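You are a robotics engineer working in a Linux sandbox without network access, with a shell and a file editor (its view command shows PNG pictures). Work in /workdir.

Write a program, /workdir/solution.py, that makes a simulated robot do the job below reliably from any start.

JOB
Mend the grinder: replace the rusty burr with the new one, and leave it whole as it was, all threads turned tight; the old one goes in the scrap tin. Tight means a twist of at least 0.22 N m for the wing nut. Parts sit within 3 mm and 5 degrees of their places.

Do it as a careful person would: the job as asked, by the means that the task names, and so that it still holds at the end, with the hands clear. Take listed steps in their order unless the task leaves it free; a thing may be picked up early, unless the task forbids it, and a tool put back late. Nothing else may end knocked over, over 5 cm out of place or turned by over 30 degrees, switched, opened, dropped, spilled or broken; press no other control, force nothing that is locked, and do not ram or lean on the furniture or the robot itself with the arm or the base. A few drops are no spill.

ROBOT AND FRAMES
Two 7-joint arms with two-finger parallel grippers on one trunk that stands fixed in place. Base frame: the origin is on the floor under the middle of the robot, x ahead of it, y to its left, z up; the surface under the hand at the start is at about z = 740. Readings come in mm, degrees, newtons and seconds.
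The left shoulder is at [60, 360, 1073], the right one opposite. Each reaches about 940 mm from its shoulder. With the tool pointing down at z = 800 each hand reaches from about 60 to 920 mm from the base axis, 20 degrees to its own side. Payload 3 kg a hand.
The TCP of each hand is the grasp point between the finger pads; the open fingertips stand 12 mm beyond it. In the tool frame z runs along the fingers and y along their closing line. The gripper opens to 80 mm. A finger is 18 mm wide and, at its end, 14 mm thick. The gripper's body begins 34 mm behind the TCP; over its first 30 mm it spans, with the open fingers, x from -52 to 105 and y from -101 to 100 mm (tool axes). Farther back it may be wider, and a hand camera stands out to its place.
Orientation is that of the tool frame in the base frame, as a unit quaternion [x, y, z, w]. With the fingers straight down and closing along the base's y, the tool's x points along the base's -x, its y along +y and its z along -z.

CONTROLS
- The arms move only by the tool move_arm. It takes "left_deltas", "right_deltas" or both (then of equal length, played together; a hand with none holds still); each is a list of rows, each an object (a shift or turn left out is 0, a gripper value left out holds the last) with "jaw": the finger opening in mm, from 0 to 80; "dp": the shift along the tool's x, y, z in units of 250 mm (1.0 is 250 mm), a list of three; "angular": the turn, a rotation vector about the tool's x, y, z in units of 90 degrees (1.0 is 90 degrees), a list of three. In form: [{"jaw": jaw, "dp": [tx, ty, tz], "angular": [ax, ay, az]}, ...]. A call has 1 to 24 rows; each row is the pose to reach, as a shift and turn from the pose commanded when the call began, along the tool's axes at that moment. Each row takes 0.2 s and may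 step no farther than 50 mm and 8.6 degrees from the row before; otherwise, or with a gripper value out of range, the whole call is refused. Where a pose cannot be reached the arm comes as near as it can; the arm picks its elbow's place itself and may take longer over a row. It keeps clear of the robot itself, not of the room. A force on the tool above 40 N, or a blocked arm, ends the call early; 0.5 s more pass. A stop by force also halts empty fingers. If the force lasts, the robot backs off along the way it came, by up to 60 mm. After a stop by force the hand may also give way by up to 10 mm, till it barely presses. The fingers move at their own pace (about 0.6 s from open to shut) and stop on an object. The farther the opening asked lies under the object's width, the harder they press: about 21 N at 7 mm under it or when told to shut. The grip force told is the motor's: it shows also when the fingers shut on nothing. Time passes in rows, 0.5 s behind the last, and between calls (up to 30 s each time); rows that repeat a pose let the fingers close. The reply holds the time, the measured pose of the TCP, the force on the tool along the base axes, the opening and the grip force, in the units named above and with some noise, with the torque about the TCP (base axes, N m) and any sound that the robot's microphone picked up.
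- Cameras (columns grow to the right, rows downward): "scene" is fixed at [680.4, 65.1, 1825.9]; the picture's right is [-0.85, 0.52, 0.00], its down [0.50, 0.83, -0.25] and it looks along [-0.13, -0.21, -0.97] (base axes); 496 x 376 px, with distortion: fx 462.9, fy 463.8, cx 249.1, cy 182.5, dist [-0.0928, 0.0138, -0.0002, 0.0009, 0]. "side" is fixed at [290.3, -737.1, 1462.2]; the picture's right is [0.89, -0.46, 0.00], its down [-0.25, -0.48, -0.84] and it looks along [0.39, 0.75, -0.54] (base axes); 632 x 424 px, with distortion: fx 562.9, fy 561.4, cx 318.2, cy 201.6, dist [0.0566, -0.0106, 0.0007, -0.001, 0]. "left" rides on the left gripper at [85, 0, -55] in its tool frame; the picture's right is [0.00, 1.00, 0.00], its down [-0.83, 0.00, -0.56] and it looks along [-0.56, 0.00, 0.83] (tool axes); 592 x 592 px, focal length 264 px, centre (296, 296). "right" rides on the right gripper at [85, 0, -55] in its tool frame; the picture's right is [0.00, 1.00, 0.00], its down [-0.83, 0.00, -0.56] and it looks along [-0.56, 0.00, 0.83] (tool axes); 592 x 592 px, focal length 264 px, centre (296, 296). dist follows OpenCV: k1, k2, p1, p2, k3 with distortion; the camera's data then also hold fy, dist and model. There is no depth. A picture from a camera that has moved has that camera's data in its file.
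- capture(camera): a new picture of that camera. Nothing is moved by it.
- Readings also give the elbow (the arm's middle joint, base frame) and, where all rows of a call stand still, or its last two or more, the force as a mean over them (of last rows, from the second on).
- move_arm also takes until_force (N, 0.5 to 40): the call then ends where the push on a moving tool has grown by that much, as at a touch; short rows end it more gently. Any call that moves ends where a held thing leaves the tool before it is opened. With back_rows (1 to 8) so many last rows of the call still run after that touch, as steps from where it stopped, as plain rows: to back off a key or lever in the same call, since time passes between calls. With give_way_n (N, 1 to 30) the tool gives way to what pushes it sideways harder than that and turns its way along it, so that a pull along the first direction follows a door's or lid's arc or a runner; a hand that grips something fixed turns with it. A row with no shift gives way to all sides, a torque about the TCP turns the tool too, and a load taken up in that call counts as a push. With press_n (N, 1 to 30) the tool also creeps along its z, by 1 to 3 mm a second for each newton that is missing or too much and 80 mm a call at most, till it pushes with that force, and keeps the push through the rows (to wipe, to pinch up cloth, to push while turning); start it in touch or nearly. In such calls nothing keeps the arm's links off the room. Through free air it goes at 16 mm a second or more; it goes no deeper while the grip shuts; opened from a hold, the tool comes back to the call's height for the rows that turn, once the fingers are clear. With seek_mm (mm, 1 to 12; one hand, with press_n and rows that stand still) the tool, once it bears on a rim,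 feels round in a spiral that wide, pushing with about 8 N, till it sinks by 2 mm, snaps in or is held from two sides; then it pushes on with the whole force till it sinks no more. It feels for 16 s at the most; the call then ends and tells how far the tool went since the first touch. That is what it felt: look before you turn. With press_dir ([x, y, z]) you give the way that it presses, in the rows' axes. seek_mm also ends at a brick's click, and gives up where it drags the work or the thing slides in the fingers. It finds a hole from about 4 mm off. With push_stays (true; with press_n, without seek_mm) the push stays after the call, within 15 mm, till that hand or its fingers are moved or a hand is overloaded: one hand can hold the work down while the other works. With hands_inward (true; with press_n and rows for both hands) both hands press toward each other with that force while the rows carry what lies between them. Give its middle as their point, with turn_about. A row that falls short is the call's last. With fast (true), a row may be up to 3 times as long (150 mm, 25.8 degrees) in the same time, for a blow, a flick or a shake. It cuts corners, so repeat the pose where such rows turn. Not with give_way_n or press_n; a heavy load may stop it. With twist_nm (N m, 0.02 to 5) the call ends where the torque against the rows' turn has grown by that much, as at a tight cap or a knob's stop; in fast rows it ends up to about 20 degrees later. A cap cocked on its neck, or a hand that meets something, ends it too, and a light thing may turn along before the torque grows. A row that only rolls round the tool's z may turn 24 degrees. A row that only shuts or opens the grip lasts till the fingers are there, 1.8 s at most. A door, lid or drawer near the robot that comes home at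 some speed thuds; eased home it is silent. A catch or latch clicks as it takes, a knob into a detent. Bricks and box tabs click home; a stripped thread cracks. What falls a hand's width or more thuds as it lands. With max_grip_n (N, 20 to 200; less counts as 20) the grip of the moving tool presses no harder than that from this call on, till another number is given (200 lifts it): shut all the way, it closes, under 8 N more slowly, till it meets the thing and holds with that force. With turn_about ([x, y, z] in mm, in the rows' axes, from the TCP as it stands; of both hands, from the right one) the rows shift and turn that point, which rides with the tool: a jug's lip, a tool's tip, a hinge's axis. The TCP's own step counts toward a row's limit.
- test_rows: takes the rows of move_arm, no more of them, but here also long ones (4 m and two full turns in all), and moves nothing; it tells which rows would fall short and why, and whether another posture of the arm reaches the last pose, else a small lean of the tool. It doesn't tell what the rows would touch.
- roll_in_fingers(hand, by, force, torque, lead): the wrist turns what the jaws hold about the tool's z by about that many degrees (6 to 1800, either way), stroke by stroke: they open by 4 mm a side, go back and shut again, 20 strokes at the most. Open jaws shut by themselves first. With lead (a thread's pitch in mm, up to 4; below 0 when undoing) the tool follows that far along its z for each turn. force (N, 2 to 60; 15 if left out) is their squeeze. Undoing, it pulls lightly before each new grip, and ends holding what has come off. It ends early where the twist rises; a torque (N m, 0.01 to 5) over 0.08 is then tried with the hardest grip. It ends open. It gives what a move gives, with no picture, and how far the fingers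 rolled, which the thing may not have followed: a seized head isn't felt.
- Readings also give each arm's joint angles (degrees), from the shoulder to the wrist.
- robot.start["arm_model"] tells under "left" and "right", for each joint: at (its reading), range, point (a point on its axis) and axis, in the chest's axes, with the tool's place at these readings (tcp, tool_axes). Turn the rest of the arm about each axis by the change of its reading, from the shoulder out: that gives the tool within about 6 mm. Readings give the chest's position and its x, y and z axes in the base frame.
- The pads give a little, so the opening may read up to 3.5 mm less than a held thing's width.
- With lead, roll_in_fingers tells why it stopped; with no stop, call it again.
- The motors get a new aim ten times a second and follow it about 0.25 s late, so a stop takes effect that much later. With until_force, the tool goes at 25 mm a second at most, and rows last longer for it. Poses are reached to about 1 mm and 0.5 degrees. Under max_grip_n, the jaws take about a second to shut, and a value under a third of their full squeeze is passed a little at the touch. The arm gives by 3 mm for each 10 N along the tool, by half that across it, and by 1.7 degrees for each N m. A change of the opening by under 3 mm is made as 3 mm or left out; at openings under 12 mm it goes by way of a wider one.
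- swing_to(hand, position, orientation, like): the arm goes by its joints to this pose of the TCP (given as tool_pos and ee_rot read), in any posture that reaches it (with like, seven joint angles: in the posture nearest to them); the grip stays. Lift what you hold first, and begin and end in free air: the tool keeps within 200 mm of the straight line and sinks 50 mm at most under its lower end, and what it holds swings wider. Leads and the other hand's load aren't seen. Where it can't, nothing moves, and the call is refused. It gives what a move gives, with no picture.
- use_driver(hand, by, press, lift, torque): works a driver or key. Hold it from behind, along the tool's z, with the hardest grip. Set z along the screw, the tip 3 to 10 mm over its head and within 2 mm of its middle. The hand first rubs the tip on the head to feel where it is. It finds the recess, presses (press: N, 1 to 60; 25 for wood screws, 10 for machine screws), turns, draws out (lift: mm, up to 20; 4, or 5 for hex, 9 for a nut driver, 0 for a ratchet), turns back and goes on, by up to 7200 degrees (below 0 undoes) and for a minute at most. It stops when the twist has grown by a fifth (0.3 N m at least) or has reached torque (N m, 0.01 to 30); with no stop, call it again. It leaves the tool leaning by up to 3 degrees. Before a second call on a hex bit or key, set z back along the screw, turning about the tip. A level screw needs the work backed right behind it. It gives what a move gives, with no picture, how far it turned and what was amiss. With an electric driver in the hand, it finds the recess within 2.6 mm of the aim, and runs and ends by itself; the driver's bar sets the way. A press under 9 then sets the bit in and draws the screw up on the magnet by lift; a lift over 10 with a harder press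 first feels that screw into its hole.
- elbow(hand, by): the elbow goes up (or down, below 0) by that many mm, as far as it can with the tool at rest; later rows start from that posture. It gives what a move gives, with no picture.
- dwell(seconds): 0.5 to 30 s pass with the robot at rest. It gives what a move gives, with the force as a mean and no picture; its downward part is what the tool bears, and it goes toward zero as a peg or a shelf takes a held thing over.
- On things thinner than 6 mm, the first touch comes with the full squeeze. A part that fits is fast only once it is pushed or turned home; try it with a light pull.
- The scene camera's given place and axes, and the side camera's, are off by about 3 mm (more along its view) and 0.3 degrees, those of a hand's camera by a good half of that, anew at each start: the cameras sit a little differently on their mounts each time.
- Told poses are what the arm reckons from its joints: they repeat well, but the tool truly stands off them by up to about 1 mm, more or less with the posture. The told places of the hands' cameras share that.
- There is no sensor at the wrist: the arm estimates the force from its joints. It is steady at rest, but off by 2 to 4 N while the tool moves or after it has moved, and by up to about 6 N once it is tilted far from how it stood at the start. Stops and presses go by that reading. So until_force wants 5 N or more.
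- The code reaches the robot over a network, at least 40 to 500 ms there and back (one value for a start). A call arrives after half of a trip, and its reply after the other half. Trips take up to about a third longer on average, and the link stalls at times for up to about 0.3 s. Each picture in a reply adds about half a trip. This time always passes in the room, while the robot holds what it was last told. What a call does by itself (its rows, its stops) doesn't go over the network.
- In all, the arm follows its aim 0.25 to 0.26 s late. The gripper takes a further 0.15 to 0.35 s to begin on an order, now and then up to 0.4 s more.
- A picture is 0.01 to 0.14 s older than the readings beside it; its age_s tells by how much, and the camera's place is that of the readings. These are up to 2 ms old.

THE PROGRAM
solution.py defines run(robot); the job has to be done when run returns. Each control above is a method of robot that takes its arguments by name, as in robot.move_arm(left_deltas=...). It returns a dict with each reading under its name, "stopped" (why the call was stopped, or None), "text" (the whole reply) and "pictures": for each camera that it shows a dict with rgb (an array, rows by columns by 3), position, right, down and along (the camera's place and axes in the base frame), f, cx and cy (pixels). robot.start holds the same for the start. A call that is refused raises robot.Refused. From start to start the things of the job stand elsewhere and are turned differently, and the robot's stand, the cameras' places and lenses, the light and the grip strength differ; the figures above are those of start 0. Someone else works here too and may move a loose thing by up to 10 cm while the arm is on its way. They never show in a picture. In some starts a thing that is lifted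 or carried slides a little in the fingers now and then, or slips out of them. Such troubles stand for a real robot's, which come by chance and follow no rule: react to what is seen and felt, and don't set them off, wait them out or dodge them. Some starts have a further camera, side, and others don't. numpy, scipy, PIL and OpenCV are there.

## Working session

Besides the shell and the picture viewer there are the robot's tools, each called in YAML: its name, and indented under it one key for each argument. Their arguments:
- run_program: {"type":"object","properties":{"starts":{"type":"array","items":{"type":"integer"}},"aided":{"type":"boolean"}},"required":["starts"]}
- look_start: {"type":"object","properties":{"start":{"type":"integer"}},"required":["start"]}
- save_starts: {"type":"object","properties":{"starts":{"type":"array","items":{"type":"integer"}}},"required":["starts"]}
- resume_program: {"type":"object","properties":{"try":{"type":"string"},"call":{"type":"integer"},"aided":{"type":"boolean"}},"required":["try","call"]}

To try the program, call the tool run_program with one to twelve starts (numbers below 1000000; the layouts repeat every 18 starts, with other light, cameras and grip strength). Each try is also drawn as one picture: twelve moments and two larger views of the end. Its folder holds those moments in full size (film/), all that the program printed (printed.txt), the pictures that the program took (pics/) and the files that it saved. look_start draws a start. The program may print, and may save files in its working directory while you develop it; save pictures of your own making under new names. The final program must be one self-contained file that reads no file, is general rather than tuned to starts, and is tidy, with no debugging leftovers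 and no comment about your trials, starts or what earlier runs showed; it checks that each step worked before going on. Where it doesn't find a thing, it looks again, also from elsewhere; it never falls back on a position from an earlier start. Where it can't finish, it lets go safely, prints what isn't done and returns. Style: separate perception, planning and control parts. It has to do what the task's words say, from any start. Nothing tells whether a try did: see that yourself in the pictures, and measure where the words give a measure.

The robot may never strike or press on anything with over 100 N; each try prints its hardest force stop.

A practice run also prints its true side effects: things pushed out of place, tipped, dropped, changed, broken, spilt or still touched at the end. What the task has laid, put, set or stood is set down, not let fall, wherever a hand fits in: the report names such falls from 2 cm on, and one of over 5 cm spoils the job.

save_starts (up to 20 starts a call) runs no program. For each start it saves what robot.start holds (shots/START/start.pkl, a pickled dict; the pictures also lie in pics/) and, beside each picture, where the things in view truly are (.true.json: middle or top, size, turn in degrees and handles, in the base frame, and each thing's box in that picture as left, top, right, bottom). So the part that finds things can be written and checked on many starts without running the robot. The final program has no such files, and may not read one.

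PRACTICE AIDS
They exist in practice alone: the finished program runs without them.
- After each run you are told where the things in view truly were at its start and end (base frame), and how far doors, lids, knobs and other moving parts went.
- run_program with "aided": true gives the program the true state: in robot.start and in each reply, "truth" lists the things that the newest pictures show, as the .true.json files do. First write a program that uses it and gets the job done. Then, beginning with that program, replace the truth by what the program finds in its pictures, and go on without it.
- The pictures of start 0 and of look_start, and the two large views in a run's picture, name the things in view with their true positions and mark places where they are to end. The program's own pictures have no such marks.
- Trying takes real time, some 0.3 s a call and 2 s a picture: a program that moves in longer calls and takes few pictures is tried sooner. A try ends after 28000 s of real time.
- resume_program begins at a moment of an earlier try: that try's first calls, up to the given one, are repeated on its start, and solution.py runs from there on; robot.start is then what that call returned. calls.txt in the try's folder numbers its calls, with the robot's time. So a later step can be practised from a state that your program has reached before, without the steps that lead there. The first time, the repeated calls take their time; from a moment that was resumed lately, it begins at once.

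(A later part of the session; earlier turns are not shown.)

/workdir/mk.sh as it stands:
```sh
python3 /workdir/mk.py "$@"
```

```bash
cd /workdir && cat src/g_control.py src/a_head.py src/c_shapes.py; cat mk.py; cat rs.sh lg.sh
```

```text
# ======================================================================================
# Control: moving one hand, feeling with it and looking through its camera
# ======================================================================================

class Hand:
    """One arm with its gripper and its camera."""

    def __init__(self, robot, side):
        self.robot, self.side, self.arm = robot, side, Arm(robot.start, side)
        self.home = pointing(self.arm.shoulder * [1, 1.65, 1] + [560, 0, 10])
        self.mounts = []                # measurements of the camera's pose on the tool
        self.part = self.held = self.grip = None    # what it holds, that part's pose in the tool, and how
        self.wary = 0                   # how many of the next moves are to be made by feel
        self.read(robot.start)
        self.aim = self.tool            # the pose last commanded

    @property
    def load(self):
        return [(self.part.shape, self.held)] if self.part else []

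    @property
    def contorted(self):
        """Whether the wrist has folded over or, with nothing held, the upper arm is twisted; either cramps the arm."""
        return self.joints[5] < 0 or abs(self.joints[4]) > 140 or abs(self.joints[2]) > 80 and not self.part

    def read(self, reply):
        self.tool = shift(*reply[f'{self.side}_tool_pos'])
        self.tool[:3, :3] = Rotation.from_quat(reply[f'{self.side}_ee_rot']).as_matrix()
        self.gap = reply[f'{self.side}_finger_gap']
        self.twist = reply[f'{self.side}_wrist_torque'][2]
        self.joints = np.array(reply[f'{self.side}_joint angles'])

    def call(self, control, **arguments):
        """Use one of the robot's controls; returns why it stopped, if it did."""
        try:
            reply = getattr(self.robot, control)(**arguments)
        except self.robot.Refused as refusal:
            raise Retry(f'the robot refused a move ({refusal})') from refusal
        self.read(reply)
        return reply['stopped']

    def play(self, poses, jaw=None, **limits):
        """Go through the poses and come to rest; returns whether nothing stopped the hand."""
        poses = [*poses, poses[-1], poses[-1]]
        while poses:
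            batch, poses = poses[:24], poses[24:]
            rows, turned = [], np.zeros(3)
            for step in inverse(self.aim) @ batch:
                rotation = rotation_vector(step)
                turned = rotation - 360 * unit(rotation) if rotation @ turned < -90 ** 2 else rotation
                rows.append({'dp': (step[:3, 3] / 250).tolist(), 'angular': (turned / 90).tolist()})
            if jaw is not None:
                rows[0]['jaw'] = float(jaw)
            stopped = self.call('move_arm', **{f'{self.side}_deltas': rows}, **limits)
            if not stopped and np.linalg.norm((self.tool - batch[-1])[:3, 3]) > 4:
                self.call('dwell', seconds=1.0)
                stopped = np.linalg.norm((self.tool - batch[-1])[:3, 3]) > 6
            self.aim = self.tool if stopped else batch[-1]
            if self.part and self.gap < max(self.grip.width - 5, 1.5):
                raise Slip(f'the {self.part.name} slipped')
            if stopped:
                return False
        return True

    def move(self, *goals, jaw=None):
        """Go through free air, in straight lines; slowly and by feel if the hand has just been held up."""
        pace, poses = (25, 5) if self.part else (40, 7), [self.aim]
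        for goal in goals:
            if not np.allclose(goal, poses[-1], atol=1e-3):
                poses += self.arm.between(poses[-1], goal, *pace)
        if poses[1:] or jaw is not None:
            limits = {'until_force': 15} if self.wary else {}
            self.wary = max(0, self.wary - 1)
            if not self.play(poses[1:] or poses, jaw, **limits):
                self.wary = 3
                raise Retry('the hand was held up on its way')

    def settle(self, goal, within=0.25):
        """Go to a pose and work off the arm's small errors, but never downward, where something may be in the way."""
        self.move(goal)
        for _ in range(3):
            x, y, z = (goal - self.tool)[:3, 3]
            if np.hypot(x, y) < within:
                break
            self.play([shift(x, y, max(z, 0.0)) @ self.aim])

    def feel(self, distance, force=6.0):
        """Go up or down by the distance, but no farther than a touch; returns how much of the way is left."""
        goal = shift(z=distance) @ self.aim
        height = self.tool[2, 3] + distance
        step = 1 if abs(distance) < 17 else 1.5 if abs(distance) < 25 else 2 if distance < 0 else 5
        if not self.play(self.arm.between(self.aim, goal, step, 5), until_force=force):
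            self.aim = placed(goal, [*goal[:2, 3], self.tool[2, 3]])
        return abs(self.tool[2, 3] - height)

    def roll(self, angle, rise=0.0, step=22.5, jaw=None, **limits):
        """Turn the upright tool anticlockwise about its own axis, once the fingers are at the given opening."""
        count = int(np.ceil(abs(angle) / step)) or 1
        shares = np.arange(1, count + 1) / count
        opening = [] if jaw is None else [self.aim]
        return self.play(opening + [self.aim @ shift(z=-rise * t) @ turn(z=-angle * t) for t in shares], jaw, **limits)

    def turn_held(self, angle, rise=0.0):
        """Turn the held part anticlockwise about the vertical through its foot."""
        foot = shift(*(self.aim @ self.held)[:3, 3])
        count = int(np.ceil(abs(angle) / 7.5)) or 1
        shares = np.arange(1, count + 1) / count
        return self.play([foot @ shift(z=rise * t) @ turn(z=angle * t) @ inverse(foot) @ self.aim for t in shares])

    def rock(self, force):
        """Press the held part down while turning it to and fro and stirring it a little."""
        foot = shift(*(self.aim @ self.held)[:3, 3])
        phases = np.linspace(0, 4 * np.pi, 17)[1:]
        sways = [shift(0.8 * np.sin(phase), 0.8 * np.sin(1.5 * phase)) @ turn(z=3 * np.sin(phase / 2))
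                 for phase in phases]
        poses = [foot @ sway @ inverse(foot) @ self.aim for sway in sways]
        self.play(poses, press_n=force, press_dir=(DOWN @ self.aim[:3, :3]).tolist())
        self.aim = self.tool

    def unfold(self):
        """Swing the arm, high over the table, into its ordinary posture."""
        self.play(self.arm.between(self.aim, shift(z=max(0, self.home[2, 3] - self.aim[2, 3])) @ self.aim, 25, 5))
        self.call('swing_to', hand=self.side, position=self.home[:3, 3].tolist(),
                  orientation=Rotation.from_matrix(self.home[:3, :3]).as_quat().tolist(),
                  like=self.arm.solve(self.home).tolist())
        self.aim = self.tool

    def set_jaw(self, jaw):
        if not any(self.play([self.aim], jaw) for _ in range(3)):
            raise Retry('the fingers were held up')

    def look(self):
        picture = self.robot.capture(camera=self.side)['pictures'][self.side]
        if len(self.mounts) < 5 and self.gap > 78:
            self.mounts += [mount for mount in [calibrate(picture, self.gap)] if mount is not None]
        mount = placed(self.mounts[0], np.median(self.mounts, axis=0)[:3, 3]) if self.mounts else CAMERA_MOUNT
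        screens = hand_pieces(self.tool, self.gap)[:3] + [(shape, self.tool @ held) for shape, held in self.load]
        return View(picture, mount, self.tool, screens)
"""Mend the grinder: strip it, put the rusty burr in the scrap tin, fit the new one and rebuild it.

Lengths are in mm and angles in degrees. A pose is a 4 x 4 matrix in the robot's base frame.
The file has five parts: geometry, perception, planning, control and the job itself.
"""
import itertools
from functools import cached_property, partial
from typing import NamedTuple

import cv2
import numpy as np
from scipy.spatial import ConvexHull, cKDTree
from scipy.spatial.distance import cdist
from scipy.spatial.transform import Rotation


class Failed(Exception):
    """A step cannot be done."""


class Retry(Exception):
    """A step went wrong in a way that another attempt can put right."""


class Slip(Retry):
    """The fingers have closed in on the part that they held."""


WING = [(8, 1), (22.8, 10), (22.8, 21.8), (15.6, 21.8), (8, 13)]
NUT = Shape([Round((10.5, 0), (10.5, 14)), slab(WING, 5.8), slab([(-x, z) for x, z in WING], 5.8)],
            [Round((5.1, 0), (5.1, 14))], period=180, grain=3, lies=[(87, 23), (87, -23), (134, 0), (180, 0)])
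BUSH = Shape([Round((14, 0), (14, 8))], [Round((5.8, 0), (5.8, 8))], grain=3, lies=[(90, 0)])
KNOB = Round((7, 7), (8.5, 16), (11, 28), (12, 35), (11.7, 39), (10.5, 43), (8, 46.5), (4, 48.5), (1, 49),
             at=(68, 0), smooth=True)
CRANK = Shape([square(29, (0, 13)), block((14.5, 78), (-7.6, 7.6), (0, 7)), KNOB],
              [square(17.6, (0, 13))], period=360, grain=4, lies=[(84, 9), (-84, 9), (0, -156), (0, 87), (0, -90)])
BELL = Shape([Round((39, 0), (39, 36.2), (27, 36.2), (27, 82))],
             [Round((34.5, 0), (34.5, 32), (22.2, 32), (22.2, 82))], lies=[(90, 0), (105, 0), (180, 0)])
RUNNER = Shape([Round((26, 0), (26, 11), (12.3, 11), (12.3, 75.2)), square(17, (75.2, 88))],
               [square(10.8, (0, 88))], period=90, grain=4, lies=[(102, 0), (71, 71), (180, 0)])
BURR = Shape([Round((27, 0), (27, 13))], [Round((5.4, 0), (5.4, 13))], grain=4, lies=[(90, 0)])
SPOUT = Convex([(x, y, z + rise) for x in (-11.5, 11.5) for y, z in ((-38, 47), (-86, 29)) for rise in (0, 9)])
BASE = Shape([block((-58.7, 58.7), (-44, 44), (0, 9.5)), Round((35, 10), (26, 30), (27, 38), (41, 48), smooth=True),
              Round((40.8, 48), (40.8, 60), (33.3, 60), (33.3, 63.6)), SPOUT], period=360)
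SPINDLE = Shape([Round((4.85, 64), (4.85, 181), (3.9, 182))], grain=3)
TIN = Shape([chamfered((118, 98, 0), (118, 98, 24.5))], [chamfered((112, 92, 4), (106, 86, 24.5))], period=180, grain=4)
LEAFLET = Shape([Convex([(x, y, z) for x in (-210, 210) for y, z in ((-96, 0), (39, 265), (45, 0))])],
                period=360, grain=14)

# The hand, in the tool frame; a finger's origin is on the face of its pad.
PAD = Shape([block((-9, 8.7), (-0.15, 8.95), (-5.5, 9.6))])
FINGER = Shape([block((-9, 9), (0.5, 14), (-5.5, 11)),
                Convex([(x, y, z) for x in (-10, 10)
                        for y, z in ((8, -5.5), (15, -5.5), (31, -22), (38, -36), (15, -36), (15, -17))])])
PALM = Shape([slab([(side * x, z) for side in (-1, 1)
                    for x, z in ((19, -34), (25, -60), (32, -100), (32, -137))], 204)])
WRIST = Shape([block((-52, -20), (-25, 25), (-82, -42)), slab([(74, -62), (96, -47), (111, -69), (89, -84)], 30),
               slab([(30, -90), (80, -62), (89, -80), (30, -107)], 16), Round((48, -290), (48, -107))])
CAMERA_MOUNT = shift(85, 0, -55) @ turn(y=-34.3) @ turn(z=90)


def pads(gap):
    return [(PAD, turn(z=side) @ shift(y=gap / 2)) for side in (0, 180)]


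def hand_pieces(tool, gap):
    """The shapes of the hand with their poses."""
    return [(FINGER, tool @ local) for _, local in pads(gap)] + [(PALM, tool), (WRIST, tool)]


# mk.py final | [from=RUN:CALL] [steps=N]
import sys,glob,base64,zlib,subprocess
s=''.join(open(f).read() for f in sorted(glob.glob('/workdir/src/[a-h]_*.py')))
if sys.argv[1:]!=['final']:
    cfg={}
    for a in sys.argv[1:]:
        k,v=a.split('=',1)
        if k=='from':
            r,c=v.split(':'); cfg['state']=base64.b64encode(zlib.compress(open(sorted(glob.glob(f'/workdir/runs/*{r}'))[-1]+f'/s{int(c):04d}.pkl','rb').read())).decode()
        else: cfg[k]=eval(v)
    s+=open('/workdir/dev/trace.py').read().replace('__CFG__',repr(cfg))
open('/workdir/solution.py','w').write(s)
subprocess.run(['python3','-c','import solution'],cwd='/workdir')
# rs.sh RUN : compact trouble summary for all starts of a run
for d in /workdir/runs/$1_start*; do echo "== $(basename $d) $(grep -c . $d/log.txt) $(grep AXIS $d/log.txt | tail -1 | sed 's/.*AXIS//;s/ y.*//')"; sh /workdir/lg.sh $(basename $d) | grep -E "STOP|TROUBLE|LOCATE|ONSP|RIGHTING|RIPPLE|Error" | grep -v -E "tighten_nut|ONSPINDLE wing nut True.*91[234]\.|slipped out" | sed 's/stopped in row.*hand)//;s/the commanded.*//;s/^L[0-9]* //;s/the held thing left the tool/SLIP/;s/lay.look_from.travel/lay/' | cut -c1-${2:-105}; grep "tighten_nut r" $d/log.txt | tail -9 | head -7 | sed -E 's/.*\] y(-?[0-9]+) .*Tz (-?[0-9.]+) J.*/\1:\2/' | tr '\n' ' '; echo; done
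# lg.sh run [from call] [to call]: summary lines only, or all lines in a range
f=$(ls -d /workdir/runs/*$1 | tail -1)/log.txt
if [ -z "$2" ]; then grep -E "STOP|DROP|LOCATE|CAND|RIPPLE|RIGHTING|FOLLOW|HELD|SPINDLE|TROUBLE|SPOT|AXIS|Error|File|END|LOOK" $f | awk '/LOOK/{l=$4;next}{print "L" l,$0}' | sed 's/  */ /g' | cut -c1-150; else awk -v a=$2 -v b=$3 '{c=substr($1,2)+0} c>=a&&c<=b' $f | sed 's/  */ /g' | cut -c1-200; fi
```

```bash
cd /workdir && sed -n 1,330p src/h_job.py
```

```text
# ======================================================================================
# The job
# ======================================================================================

class Job:
    """The steps of the job. Each step starts from what is known of the world, so it can be tried again."""

    ATTEMPTS = 15
    SURVEY = [(520, -330, 1120), (520, -80, 1120), (500, 120, 1120),    # places of the hand for looking over the table
              (620, -200, 1100), (600, 40, 1100), (480, -520, 1120)]
    AROUND = [(0, 0), (1.2, 0), (-1.2, 0), (0, 1.2), (0, -1.2), (2, 1.2), (-2, -1.2), (2, -1.2), (-2, 1.2)]
    PITCH = 1.5                         # of the spindle's thread
    TIGHT = 0.55                        # N m: the 0.22 asked for, and room for the error of the reading

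    def __init__(self, robot):
        self.world = World()
        self.plan = Planner(self.world)
        self.hands = self.right, self.left = Hand(robot, 'right'), Hand(robot, 'left')
        self.hand = self.right          # the one at work
        self.threaded = False           # whether the nut has been started on its thread again

    def steps(self):
        world = self.world
        stack = [world.bush, world.crank, world.bell, world.runner]
        return [('find the things', self.survey), ('measure the grinder', self.measure),
                *[(f'take off the {part.name}', partial(self.park, part)) for part in [world.nut, *stack]],
                ('put the rusty burr in the tin', self.scrap),
                *[(f'fit the {part.name}', partial(self.fit, part)) for part in [world.new_burr, *stack[::-1]]],
                ('screw the wing nut tight', self.screw_on), ('check the work', self.check)]

    def run(self):
        steps = self.steps()
        try:
            while steps:
                self.persist(*steps[0])
                del steps[0]
            print('Done: the new burr is fitted, the nut is tight and the rusty burr is in the tin.')
        except Exception as trouble:
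            print(f'Stopped: {trouble}. Not done: {"; ".join(name for name, _ in steps)}.')
        ending = [('set down what is held', self.empty_hand), ('let go', self.let_go), ('withdraw', self.rest)]
        for name, step in ending:
            try:
                self.persist(name, step)
            except Exception as trouble:
                print(f'Stopped: {trouble}.')

    def persist(self, name, step):
        """Try a step until it works. If the same trouble keeps coming, a held part is set down, to be taken anew."""
        troubles = []
        for _ in range(self.ATTEMPTS):
            try:
                if troubles and troubles[-3:].count(troubles[-1]) == 3:
                    troubles.clear()
                    self.empty_hand()
                return step()
            except Retry as trouble:
                print(f'{name}: {trouble}')
                troubles.append(str(trouble))
                if isinstance(trouble, Slip):
                    self.sort_out_slip()
        raise Failed(f'could not {name}')

    # ---- getting about

    def travel(self, goal, jaw=None):
        """Take the hand to a pose, over the things. The opening of the fingers changes only if they are empty."""
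        hand = self.hand
        jaw = None if hand.part else jaw
        if hand.contorted:
            hand.unfold()
        pace = (20, 4) if hand.part else (30, 6)
        up, across = self.plan.route(hand.arm, hand.aim, goal, max(hand.gap, jaw or 0), hand.load, pace)
        hand.move(*up)
        hand.move(*across, jaw=jaw)

    def look_from(self, tool, jaw=80):
        self.travel(tool, jaw)
        return self.hand.look()

    def rest(self):
        """Take the hand at work out of the way."""
        self.travel(self.hand.home, jaw=80)

    def use(self, hand):
        if hand is not self.hand:
            self.rest()
            self.hand = hand
        if not hand.mounts:
            self.look_from(hand.home)

    # ---- finding things

    def survey(self):
        self.hand = self.left
        self.rest()
        self.hand, views = self.right, []
        for place in self.SURVEY:
            views.append(self.look_from(pointing(place), jaw=20 if len(views) == 1 else 80))
            if len(views) >= 3 and not self.world.survey(views):
                return
        missing = [thing.name for thing in self.world.survey(views) if thing is not self.world.leaflet]
        if missing:
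            raise Retry(f'the {missing[0]} is not to be seen')

    def grinder_views(self, height=50):
        """Views from three sides, with the tool at the height above the nut's seat."""
        top = carry(self.world.axis, [0, 0, self.world.nut.seat + height])
        return [self.look_from(self.hand.arm.within_reach(pointing(top, yaw))) for yaw in (-60, 30, 120)]

    def measure(self):
        views = self.grinder_views()
        self.world.measure_grinder(views)
        if not self.world.follow(self.world.nut, views):
            raise Retry('the wing nut is not to be seen')

    def search_views(self, thing):
        """Views round where a thing was lost, then all over the table, then round the grinder."""
        arm, last = self.hand.arm, carry(thing.lost_at, thing.shape.middle)
        yield from map(self.look_from, self.plan.lookouts(arm, last, 240, (0, 70, -70)))
        yield from (self.look_from(tool) for tool in map(pointing, self.SURVEY) if arm.solve(tool) is not None)
        yield from map(self.look_from, self.plan.lookouts(arm, self.world.axis[:3, 3], 300, (100, -100, 150, -150)))

    def close_views(self, place, height):
        """Views of a place from two sides, as far as the hand gets there."""
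        lookouts = self.plan.lookouts(self.hand.arm, place, height, (0, 60, -60, 120, -120, 180))
        return [self.look_from(tool) for tool in itertools.islice(lookouts, 2)]

    def find_perched(self, thing):
        """Look whether a part lost over the grinder is on the spindle, or a burr lost near the bell on top of that."""
        world, bell = self.world, self.world.bell
        if thing.seat and np.linalg.norm((thing.lost_at - world.axis)[:2, 3]) < 45:
            return world.on_spindle(thing, self.grinder_views(95))
        if thing.shape is BURR:
            self.find(bell)
            if bell.stands and np.linalg.norm((thing.lost_at - bell.pose)[:2, 3]) < 130:
                views = self.close_views(carry(bell.pose, [0, 0, BELL.height + 20]), 200)
                if len(views) > 1:
                    self.confirm(bell, views)
                    return world.on_bell(thing, views)
        return False

    def find(self, thing):
        """Make sure that a thing's pose is known. A clear sighting ends the search; else the best one counts."""
        if thing.pose is not None:
            return
        if not self.hand.part:
            self.use(self.right)
        if self.find_perched(thing):
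            return
        inspected, best = [], (None, thing.seen)
        for view in self.search_views(thing):
            leads = (place for place in self.world.leads(thing, view)
                     if all(np.linalg.norm(place - other) > 25 for other in inspected))
            for place in itertools.islice(leads, 2):
                inspected.append(place)
                if views := self.close_views(place, 130):
                    best = max(best, self.world.locate(thing, views, place), key=lambda fit: fit[1])
                if best[1] > thing.seen + 0.07:
                    thing.pose = best[0]
                    return
        thing.pose = best[0]
        if thing.pose is None:
            raise Retry(f'the {thing.name} is not to be found')

    def confirm(self, thing, views):
        """Bring a thing's pose up to date, or else note that it is lost."""
        if not self.world.follow(thing, views):
            thing.lose(thing.pose)
            raise Retry(f'the {thing.name} is not where it was')

    def approach(self, thing, tool, gap):
        """Bring the tool over its place at a thing, and make sure that the thing is still there.

        Returns the tool's pose at the thing as it lies now.
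        """
        views, planned = [], thing.pose
        for height in (30,) if self.world.on_grinder(planned) else (70, 30):
            before = thing.pose
            goal = shift(z=height) @ before @ inverse(planned) @ tool
            if views:
                self.hand.move(goal)
            views.append(self.hand.look() if views else self.look_from(goal, gap))
            self.confirm(thing, views)
            if np.abs(carry(thing.pose - before, thing.shape.skin)).max() > (12 if len(views) == 1 else 4):
                raise Retry(f'the {thing.name} had shifted')
        return thing.pose @ inverse(planned) @ tool

    # ---- choosing how to hold a part

    def rise(self, pose):
        """How far something at this pose must be lifted to be free."""
        top = self.world.axis[2, 3] + SPINDLE.height
        return top + 12 - pose[2, 3] if self.world.on_grinder(pose) else 70

    def stance(self, hand, shape, pose, tool, gap, margin):
        """The best tool pose for having a shape at a pose, with the tool as given in the shape's frame; or None."""
        if hand is not self.right and self.world.on_grinder(pose):
            return None
        tools = [turned @ tool for turned in alike(shape, pose)]
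        return self.plan.stance(hand.arm, tools, gap, self.world.beside(pose), self.rise(pose), margin)

    def choose(self, shape, pose, goal=None):
        """A hand, a grip and a tool pose to take a standing part so that it can be put at the goal; or None."""
        if tilt_of(pose) > (25 if self.world.on_grinder(pose) else 10):
            return None
        for margin, grip, hand in itertools.product((10, 5, 2), GRIPS[shape], self.hands):
            if goal is None or self.stance(hand, shape, goal, grip.tool, grip.width + 6, margin) is not None:
                tool = self.stance(hand, shape, pose, grip.tool, grip.opening, margin)
                if tool is not None:
                    return hand, grip, tool
        return None

    def placing(self, pose):
        """The tool pose that has the held part at the pose, or None."""
        hand = self.hand
        tools = (self.stance(hand, hand.part.shape, pose, inverse(hand.held), hand.gap + 6, margin)
                 for margin in (10, 5, 2))
        return next((tool for tool in tools if tool is not None), None)

    def stand(self, goal):
        """The place on top of the bell where a burr changes grips on its way to the goal; None if that won't do."""
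        bell = self.world.bell
        self.find(bell)
        pose = bell.pose @ shift(z=BELL.height)
        return pose if tilt_of(pose) < 3 and self.choose(BURR, pose, goal) else None

    # ---- handling parts

    def fetch(self, part, goal):
        """Get the part into a hand that can put it at the goal; returns the tool's pose for that."""
        world = self.world
        for _ in range(self.ATTEMPTS):
            hand = self.hand
            if hand.part is part:
                if (tool := self.placing(goal)) is not None:
                    return tool
                stand = self.stand(goal) if part.shape is BURR else None
                if stand is not None and (tool := self.placing(stand)) is not None:
                    self.lay(tool, world.bell)
            self.empty_hand()
            self.find(part)
            choice = self.choose(part.shape, part.pose, goal)
            if choice is None and part.shape is BURR:
                if self.stand(goal) is None and world.bell not in world.beside(part.pose):
                    self.park(world.bell)
                if (stand := self.stand(goal)) is not None:
                    choice = self.choose(BURR, part.pose, stand)
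            self.take(part, choice)
        raise Failed(f'the {part.name} cannot be brought to its place')

    def park(self, part):
        """Stand a part on a free place on the table."""
        for _ in range(self.ATTEMPTS):
            if self.hand.part is not part:
                self.empty_hand()
                self.find(part)
                self.take(part)
            self.empty_hand()
            if part.stands:
                return
        raise Failed(f'the {part.name} cannot be stood up')

    def take(self, part, choice=None):
        """Pick up a part, as chosen or else in the way that is best for standing it on the table."""
        choice = choice or self.choose(part.shape, part.pose) or self.plan.righting(part, self.hands)
        if choice is None:
            self.push_out(part)
            raise Retry(f'the {part.name} had to be pushed into the open')
        hand, grip, tool = choice
        self.use(hand)
        tool = self.approach(part, tool, grip.opening)
        goal = shift(z=self.plan.fingertip_lift(part, tool, grip.opening)) @ tool
        hand.settle(shift(z=16) @ goal, 0.5)
        if hand.feel(goal[2, 3] - hand.tool[2, 3], 8) > 3:
            hand.feel(25, 15)
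            raise Retry(f'the fingers met something on their way to the {part.name}')
        hand.settle(goal, 0.5)
        off = inverse(hand.tool) @ tool
        hand.held = placed(off, off[:3, 3] * [1, 0, 1]) @ inverse(grip.tool)
        self.shut(grip)
        on_grinder = self.world.on_grinder(part.pose)
        hand.part, hand.grip, part.pose = part, grip, None
        if on_grinder and part is self.world.nut:
            self.unscrew()
        elif on_grinder:
            hand.move(upright(hand.tool @ hand.held) @ inverse(hand.held))
        if hand.feel(self.rise(hand.tool @ hand.held), 14) > 5:
            self.release()
            raise Retry(f'the {part.name} stuck')

    def push_out(self, part):
        """Push a part that the fingers cannot get round toward the open table."""
        push = None if self.world.on_grinder(part.pose) else self.plan.pushing(part, self.hands)
        if push is None:
            raise Failed(f'no hand can get at the {part.name}')
        hand, gap, first, last = push
        self.use(hand)
        self.travel(shift(z=40) @ first, gap)
        if hand.feel(-40, 8) < 3:
            hand.play(hand.arm.between(hand.aim, last, 4, 5), until_force=10)
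        part.lose(shift(*(hand.tool - first)[:2, 3]) @ part.pose)
        hand.feel(50, 15)

    def shut(self, grip):
        self.hand.set_jaw(0)
        if abs(self.hand.gap - grip.width + 1) > 3:
            self.hand.set_jaw(grip.opening)
            self.hand.feel(30, 15)
            raise Retry('the fingers did not get a proper hold')

    def release(self, opening=None, surface=None):
        """Let go, lift the hand and look whether the part stays as it was left, or as it must settle on a surface."""
        hand = self.hand
        part, hand.part = hand.part, None
        part.pose = hand.tool @ hand.held
        if surface is not None:
            part.pose = part.shape.toppled(part.pose, surface)
        hand.set_jaw(opening or hand.grip.opening)
        hand.feel(35, 15)
        self.confirm(part, [hand.look()])

    def sort_out_slip(self):
        """Find out what the fingers have closed on: a narrower place of the part, nothing, or the grinder."""
        hand = self.hand
        hand.call('dwell', seconds=1.0)
        top = self.world.axis[2, 3] + SPINDLE.height + NUT.height
        at_grinder = self.world.on_grinder(hand.tool) and hand.tool[2, 3] < top + 2
        if hand.gap > 1.5 and not at_grinder:
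```

```bash
cd /workdir && sed -n 330,620p src/h_job.py
```

```text
        if hand.gap > 1.5 and not at_grinder:
            hand.grip = hand.grip._replace(width=hand.gap + 1)
            return
        part, hand.part = hand.part, None
        part.lose(hand.tool @ hand.held)
        if at_grinder:
            hand.set_jaw(hand.grip.opening)

    def check_hold(self, views):
        """Measure how the part sits in the fingers; returns whether it is seen there."""
        hand = self.hand
        held, support = in_fingers(hand.part.shape, hand.held, views)
        if support > 0.33:
            hand.held = held
        return support > 0.33

    def check_room(self, pose):
        """Make sure that the hand can still bring the part to a pose, with the part as it now sits in the fingers."""
        hand, near = self.hand, self.world.beside(pose)
        for height in (0, 15, 30):
            if not self.plan.clear(shift(z=height) @ pose @ inverse(hand.held), hand.gap + 6, near=near, margin=0):
                raise Retry(f'there is no room for the hand with the {hand.part.name} as it is held')

    def lay(self, tool, support=None):
        """Set the held part down with the tool at this pose, on the table or on a support that may have been moved."""
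        hand = self.hand
        pose = tool @ hand.held
        view = self.look_from(shift(z=30) @ tool)
        seen = self.check_hold([view])
        if support:
            pose = inverse(support.pose) @ pose
            self.confirm(support, [view])
            pose = support.pose @ pose
        tool = pose @ inverse(hand.held)
        self.check_room(pose)
        hand.settle(shift(z=10 if seen else 30) @ tool, 0.5)
        if hand.feel(-16 if seen else -60) > 11 and seen:
            hand.feel(25, 15)
            raise Retry(f'the {hand.part.name} met something on its way down')
        self.release(hand.gap + 7 if support is self.world.tin else None, hand.part.shape.lowest(pose))

    def empty_hand(self):
        """Set down what the hand holds on a free place, as nearly upright as the grip allows."""
        hand = self.hand
        if hand.part:
            shape = hand.part.shape
            tilted = way_down(shape, hand.held, hand.gap)[1]
            tilted = shape.grounded(shift(*-carry(tilted, shape.middle)) @ tilted, 0.0)
            hands = self.hands if hand is self.left or shape in (BELL, BURR) else [hand]
            for place in self.plan.parking(hand.part, [each.arm for each in hands])[:120:3]:
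                tools = [shift(*place) @ turn(z=yaw) @ tilted @ inverse(hand.held) for yaw in range(0, 360, 15)]
                tool = self.plan.stance(hand.arm, tools, hand.grip.opening, (), 70, 20)
                if tool is not None:
                    return self.lay(tool)
            raise Failed(f'there is no room for the {hand.part.name}')

    def let_go(self):
        """The last resort for a part that could not be set down properly: lower it until it touches, and open."""
        hand = self.hand
        if hand.part:
            hand.feel(self.world.table - hand.tool[2, 3])
            hand.part = None
            hand.set_jaw(hand.grip.opening)

    # ---- the work on the grinder

    def scrap(self):
        tin, burr = self.world.tin, self.world.old_burr
        self.find(tin)
        self.lay(self.fetch(burr, tin.pose @ shift(z=4)), tin)
        if (np.abs(carry(inverse(tin.pose), burr.middle)) > [34, 24, 18]).any():
            raise Retry('the rusty burr does not lie in the tin')

    def line_up(self, part, tool):
        """Hold the part over the spindle, with the tool turned as given, and measure both from two sides."""
        hand = self.hand
        over = shift(z=self.rise(tool @ hand.held)) @ tool
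        sides = [over @ shift(y=side) for side in (-25, 25)]
        inward = shift(*sum((hand.arm.within_reach(side) - side)[:3, 3] for side in sides))
        views = [self.look_from(inward @ sides[0])]
        hand.move(inward @ sides[1])
        views.append(hand.look())
        self.world.sight_spindle(views)
        if part is self.world.crank:
            self.world.follow(self.world.runner, views)
        if not self.check_hold(views):
            self.empty_hand()
            raise Retry(f'the {part.name} did not sit well in the fingers')

    def aims(self, pose):
        """Tool poses that have the held part at the pose, and then at places ever farther round it."""
        hand = self.hand
        for x, y in self.AROUND:
            self.check_hold([hand.look()])
            tool = pose @ inverse(hand.held)
            yield shift(*carry(turn(z=hand.arm.yaw(tool)), [x, y, 0])) @ tool

    def lower_to(self, height):
        """Lower the tool until the part is on its seat, at about this height; where the part binds, rock it."""
        hand = self.hand
        for force in (8, 14, 20):
            if hand.tool[2, 3] > height + 12:
                hand.feel(height + 8 - hand.tool[2, 3], force + 2)
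            hand.feel(height - 5 - hand.tool[2, 3], force)
            if hand.tool[2, 3] < height + 3:
                break
            hand.rock(force)

    def fit(self, part):
        world = self.world
        if self.hand.part is not part:
            self.find(part)
            if world.seated(part):
                return
        seat = world.seat_of(part)
        tool = self.fetch(part, seat)
        hand = self.hand
        turned = inverse(seat) @ tool @ hand.held
        self.line_up(part, tool)
        seat = world.seat_of(part) @ turned
        self.check_room(seat)
        entry = {world.bell: 4, world.crank: 13}.get(part, SPINDLE.height - part.seat)
        hand.move(shift(z=self.rise(seat) - 4) @ seat @ inverse(hand.held))
        if self.rise(seat) - entry > 20:
            hand.feel(entry + 12 - self.rise(seat), 8)
        for tool in self.aims(seat):
            hand.settle(shift(z=entry + 3) @ tool)
            hand.feel(-10)
            if hand.tool[2, 3] < tool[2, 3] + entry - 2.5:
                break
            hand.feel(7, 15)
        else:
            raise Retry(f'the {part.name} would not go on')
        self.lower_to(tool[2, 3])
        if part is world.crank:
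            hand.turn_held(wrap(yaw_of(world.axis) - yaw_of(hand.tool @ hand.held)), 0.5)
        self.release()
        if not world.seated(part) and world.on_grinder(part.pose):
            self.confirm(part, self.grinder_views(95))
        if not world.seated(part):
            raise Retry(f'the {part.name} is not down on its seat')

    def nut_is_free(self):
        """Pull lightly on the held nut."""
        free = self.hand.feel(3, 20) < 1.4
        if not free:
            self.hand.move(shift(z=-3) @ self.hand.aim)
        return free

    def unscrew(self):
        """Undo the nut, which the hand has gripped, by half turns until a light pull takes it off."""
        def comes_off():
            return (hand.tool @ hand.held)[2, 3] > self.world.axis[2, 3] + SPINDLE.height - 3.5 and self.nut_is_free()

        hand, nut = self.hand, self.world.nut
        if comes_off():
            return
        end = hand.arm.yaws(hand.tool)[1] - 6
        for _ in range(20):
            angle = end - hand.arm.yaw(hand.aim)
            hand.roll(angle, angle * self.PITCH / 360)
            if comes_off():
                return
            hand.part, nut.pose = None, hand.tool @ hand.held
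            hand.roll(-180, jaw=hand.grip.opening)
            self.shut(hand.grip)
            hand.part, nut.pose = nut, None
        self.release()
        raise Failed('the wing nut does not come off')

    def check_nut_hold(self):
        """Make sure that the nut sits enough in line with the wrist to be turned right round on the spindle."""
        hand, top = self.hand, self.world.axis @ shift(z=SPINDLE.height)
        tools = [top @ turn(z=yaw) @ inverse(hand.held) for yaw in range(0, 360, 30)]
        beyond_reach = max(np.linalg.norm((hand.arm.within_reach(tool) - tool)[:3, 3]) for tool in tools)
        if np.linalg.norm(rotation_vector(hand.held @ GRIPS[NUT][0].tool)) > 10 or beyond_reach > 2:
            self.empty_hand()
            raise Retry('the wing nut sat askew in the fingers')

    def start_nut(self):
        """Set the nut on the spindle and turn it as far as the wrist goes; the thread has to hold it against a pull."""
        world, nut = self.world, self.world.nut
        self.fetch(nut, world.seat_of(nut))
        self.check_nut_hold()
        hand = self.hand
        low, high = hand.arm.yaws(world.axis) + [12, -12]
        turned = turn(z=high - 90 - yaw_of(world.axis)) @ shift(z=SPINDLE.height)
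        self.line_up(nut, world.spindle.pose @ turned @ inverse(hand.held))
        self.check_nut_hold()
        top = world.spindle.pose @ turned
        hand.move(shift(z=8) @ top @ inverse(hand.held))
        for tool in self.aims(top):
            hand.settle(shift(z=3) @ tool)
            hand.feel(-8, 5)
            hand.turn_held(low - high, (low - high) * self.PITCH / 360)
            if not self.nut_is_free():
                return self.release()
            hand.feel(7, 15)
            hand.move(shift(z=8) @ tool)
        raise Retry('the thread did not take')

    def straighten_crank(self):
        """Turn the crank back by its knob, if the work on the parts above it has turned it."""
        world, hand, crank = self.world, self.hand, self.world.crank
        world.follow(crank, self.grinder_views(60))
        tools = [crank.pose @ KNOB_GRIP.tool @ turn(z=yaw) for yaw in (0, 180)]
        tool = self.plan.stance(hand.arm, tools, KNOB_GRIP.opening, world.beside(crank.pose), 40, 5)
        if abs(world.crank_turn) < 1.5 or tool is None:
            return
        self.travel(shift(z=35) @ tool, KNOB_GRIP.opening)
        hand.settle(shift(z=30) @ tool, 0.5)
        if hand.feel(-30, 8) < 3:
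            self.shut(KNOB_GRIP)
            hand.held = inverse(tool) @ crank.pose
            hand.turn_held(-world.crank_turn)
            crank.pose = hand.tool @ hand.held
            hand.set_jaw(KNOB_GRIP.opening)
        hand.feel(35, 15)

    def tighten_nut(self):
        """Drive the nut down with the half open fingers behind its wings; returns whether it came tight."""
        world, hand = self.world, self.hand
        low, high = hand.arm.yaws(world.axis) + [8, -8]
        yaw = high - (high - yaw_of(world.nut.pose)) % 180
        over = pointing(carry(world.spindle.pose, [0, 0, world.nut.seat + 54]), yaw)
        self.travel(over, jaw=32)
        hand.settle(over, 0.5)
        if hand.feel(-30, 8) > 3:
            hand.feel(30, 15)
            return False
        slack = [hand.twist]            # the readings with the fingers off the wings
        twists = [0.0, 0.0]             # how far the readings while turning are above those
        short_steps = 0                 # how many are left to go, once the nut has been felt to bear
        for _ in range(120):
            room = hand.arm.yaw(hand.aim) - low
            if min(twists[-2:]) > self.TIGHT:
                break
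            if room < 12:
                hand.roll(25)
                hand.roll(180, jaw=58)
                hand.roll(-21, jaw=32, step=4)
                slack.append(hand.twist)
                continue
            if short_steps or twists[-1] > self.TIGHT / 2:
                hand.roll(-3)
                short_steps = max(0, short_steps - 1)
            elif not hand.roll(-min(room, 84), step=4, twist_nm=0.4):
                short_steps = 8
            twists.append(hand.twist - np.median(slack))
        hand.roll(20)
        hand.feel(35, 15)
        return min(twists[-2:]) > self.TIGHT

    def screw_on(self):
        world, nut = self.world, self.world.nut
        if not self.threaded:
            self.start_nut()
            self.threaded = True
        self.straighten_crank()
        tight = self.tighten_nut()
        nut.lose(world.seat_of(nut))
        views = self.grinder_views()
        self.threaded = world.on_spindle(nut, views)
        if not (tight and world.seated(nut)):
            raise Retry('the wing nut is not down tight')
        if world.follow(world.crank, views) and abs(world.crank_turn) > 3:
            raise Retry('the crank has turned along with the nut')

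    def check(self):
        """Look once more at the whole grinder."""
        world = self.world
        self.use(self.right)
        views = self.grinder_views()
        for part in (world.bell, world.crank, world.bush, world.nut):
            if not (world.follow(part, views) and world.seated(part)):
                raise Retry(f'the {part.name} is not seen in its place')


def run(robot):
    Job(robot).run()
```

```bash
cd /workdir && sh mk.sh && grep -n "LOW" dev/trace.py && ls runs | tail -3
```

```text
52:_wrap(World, 'follow', lambda r, w, t, v: _log('  FOLLOW', t.name, r, _L['sup'][-1], _p(t.pose), _err(t, t.pose)))
71:    _log('  LOW', _stack(), '%.1fs' % (_time.process_time() - t0), 'was %.0f' % max(p[2, 3] for p in poses), ' '.join('%dx%d' % (k, len(list(g))) for k, g in itertools.groupby(round(p[2, 3] / 10) for p in r))); return r
057_start184
057_start185
057_start186
```

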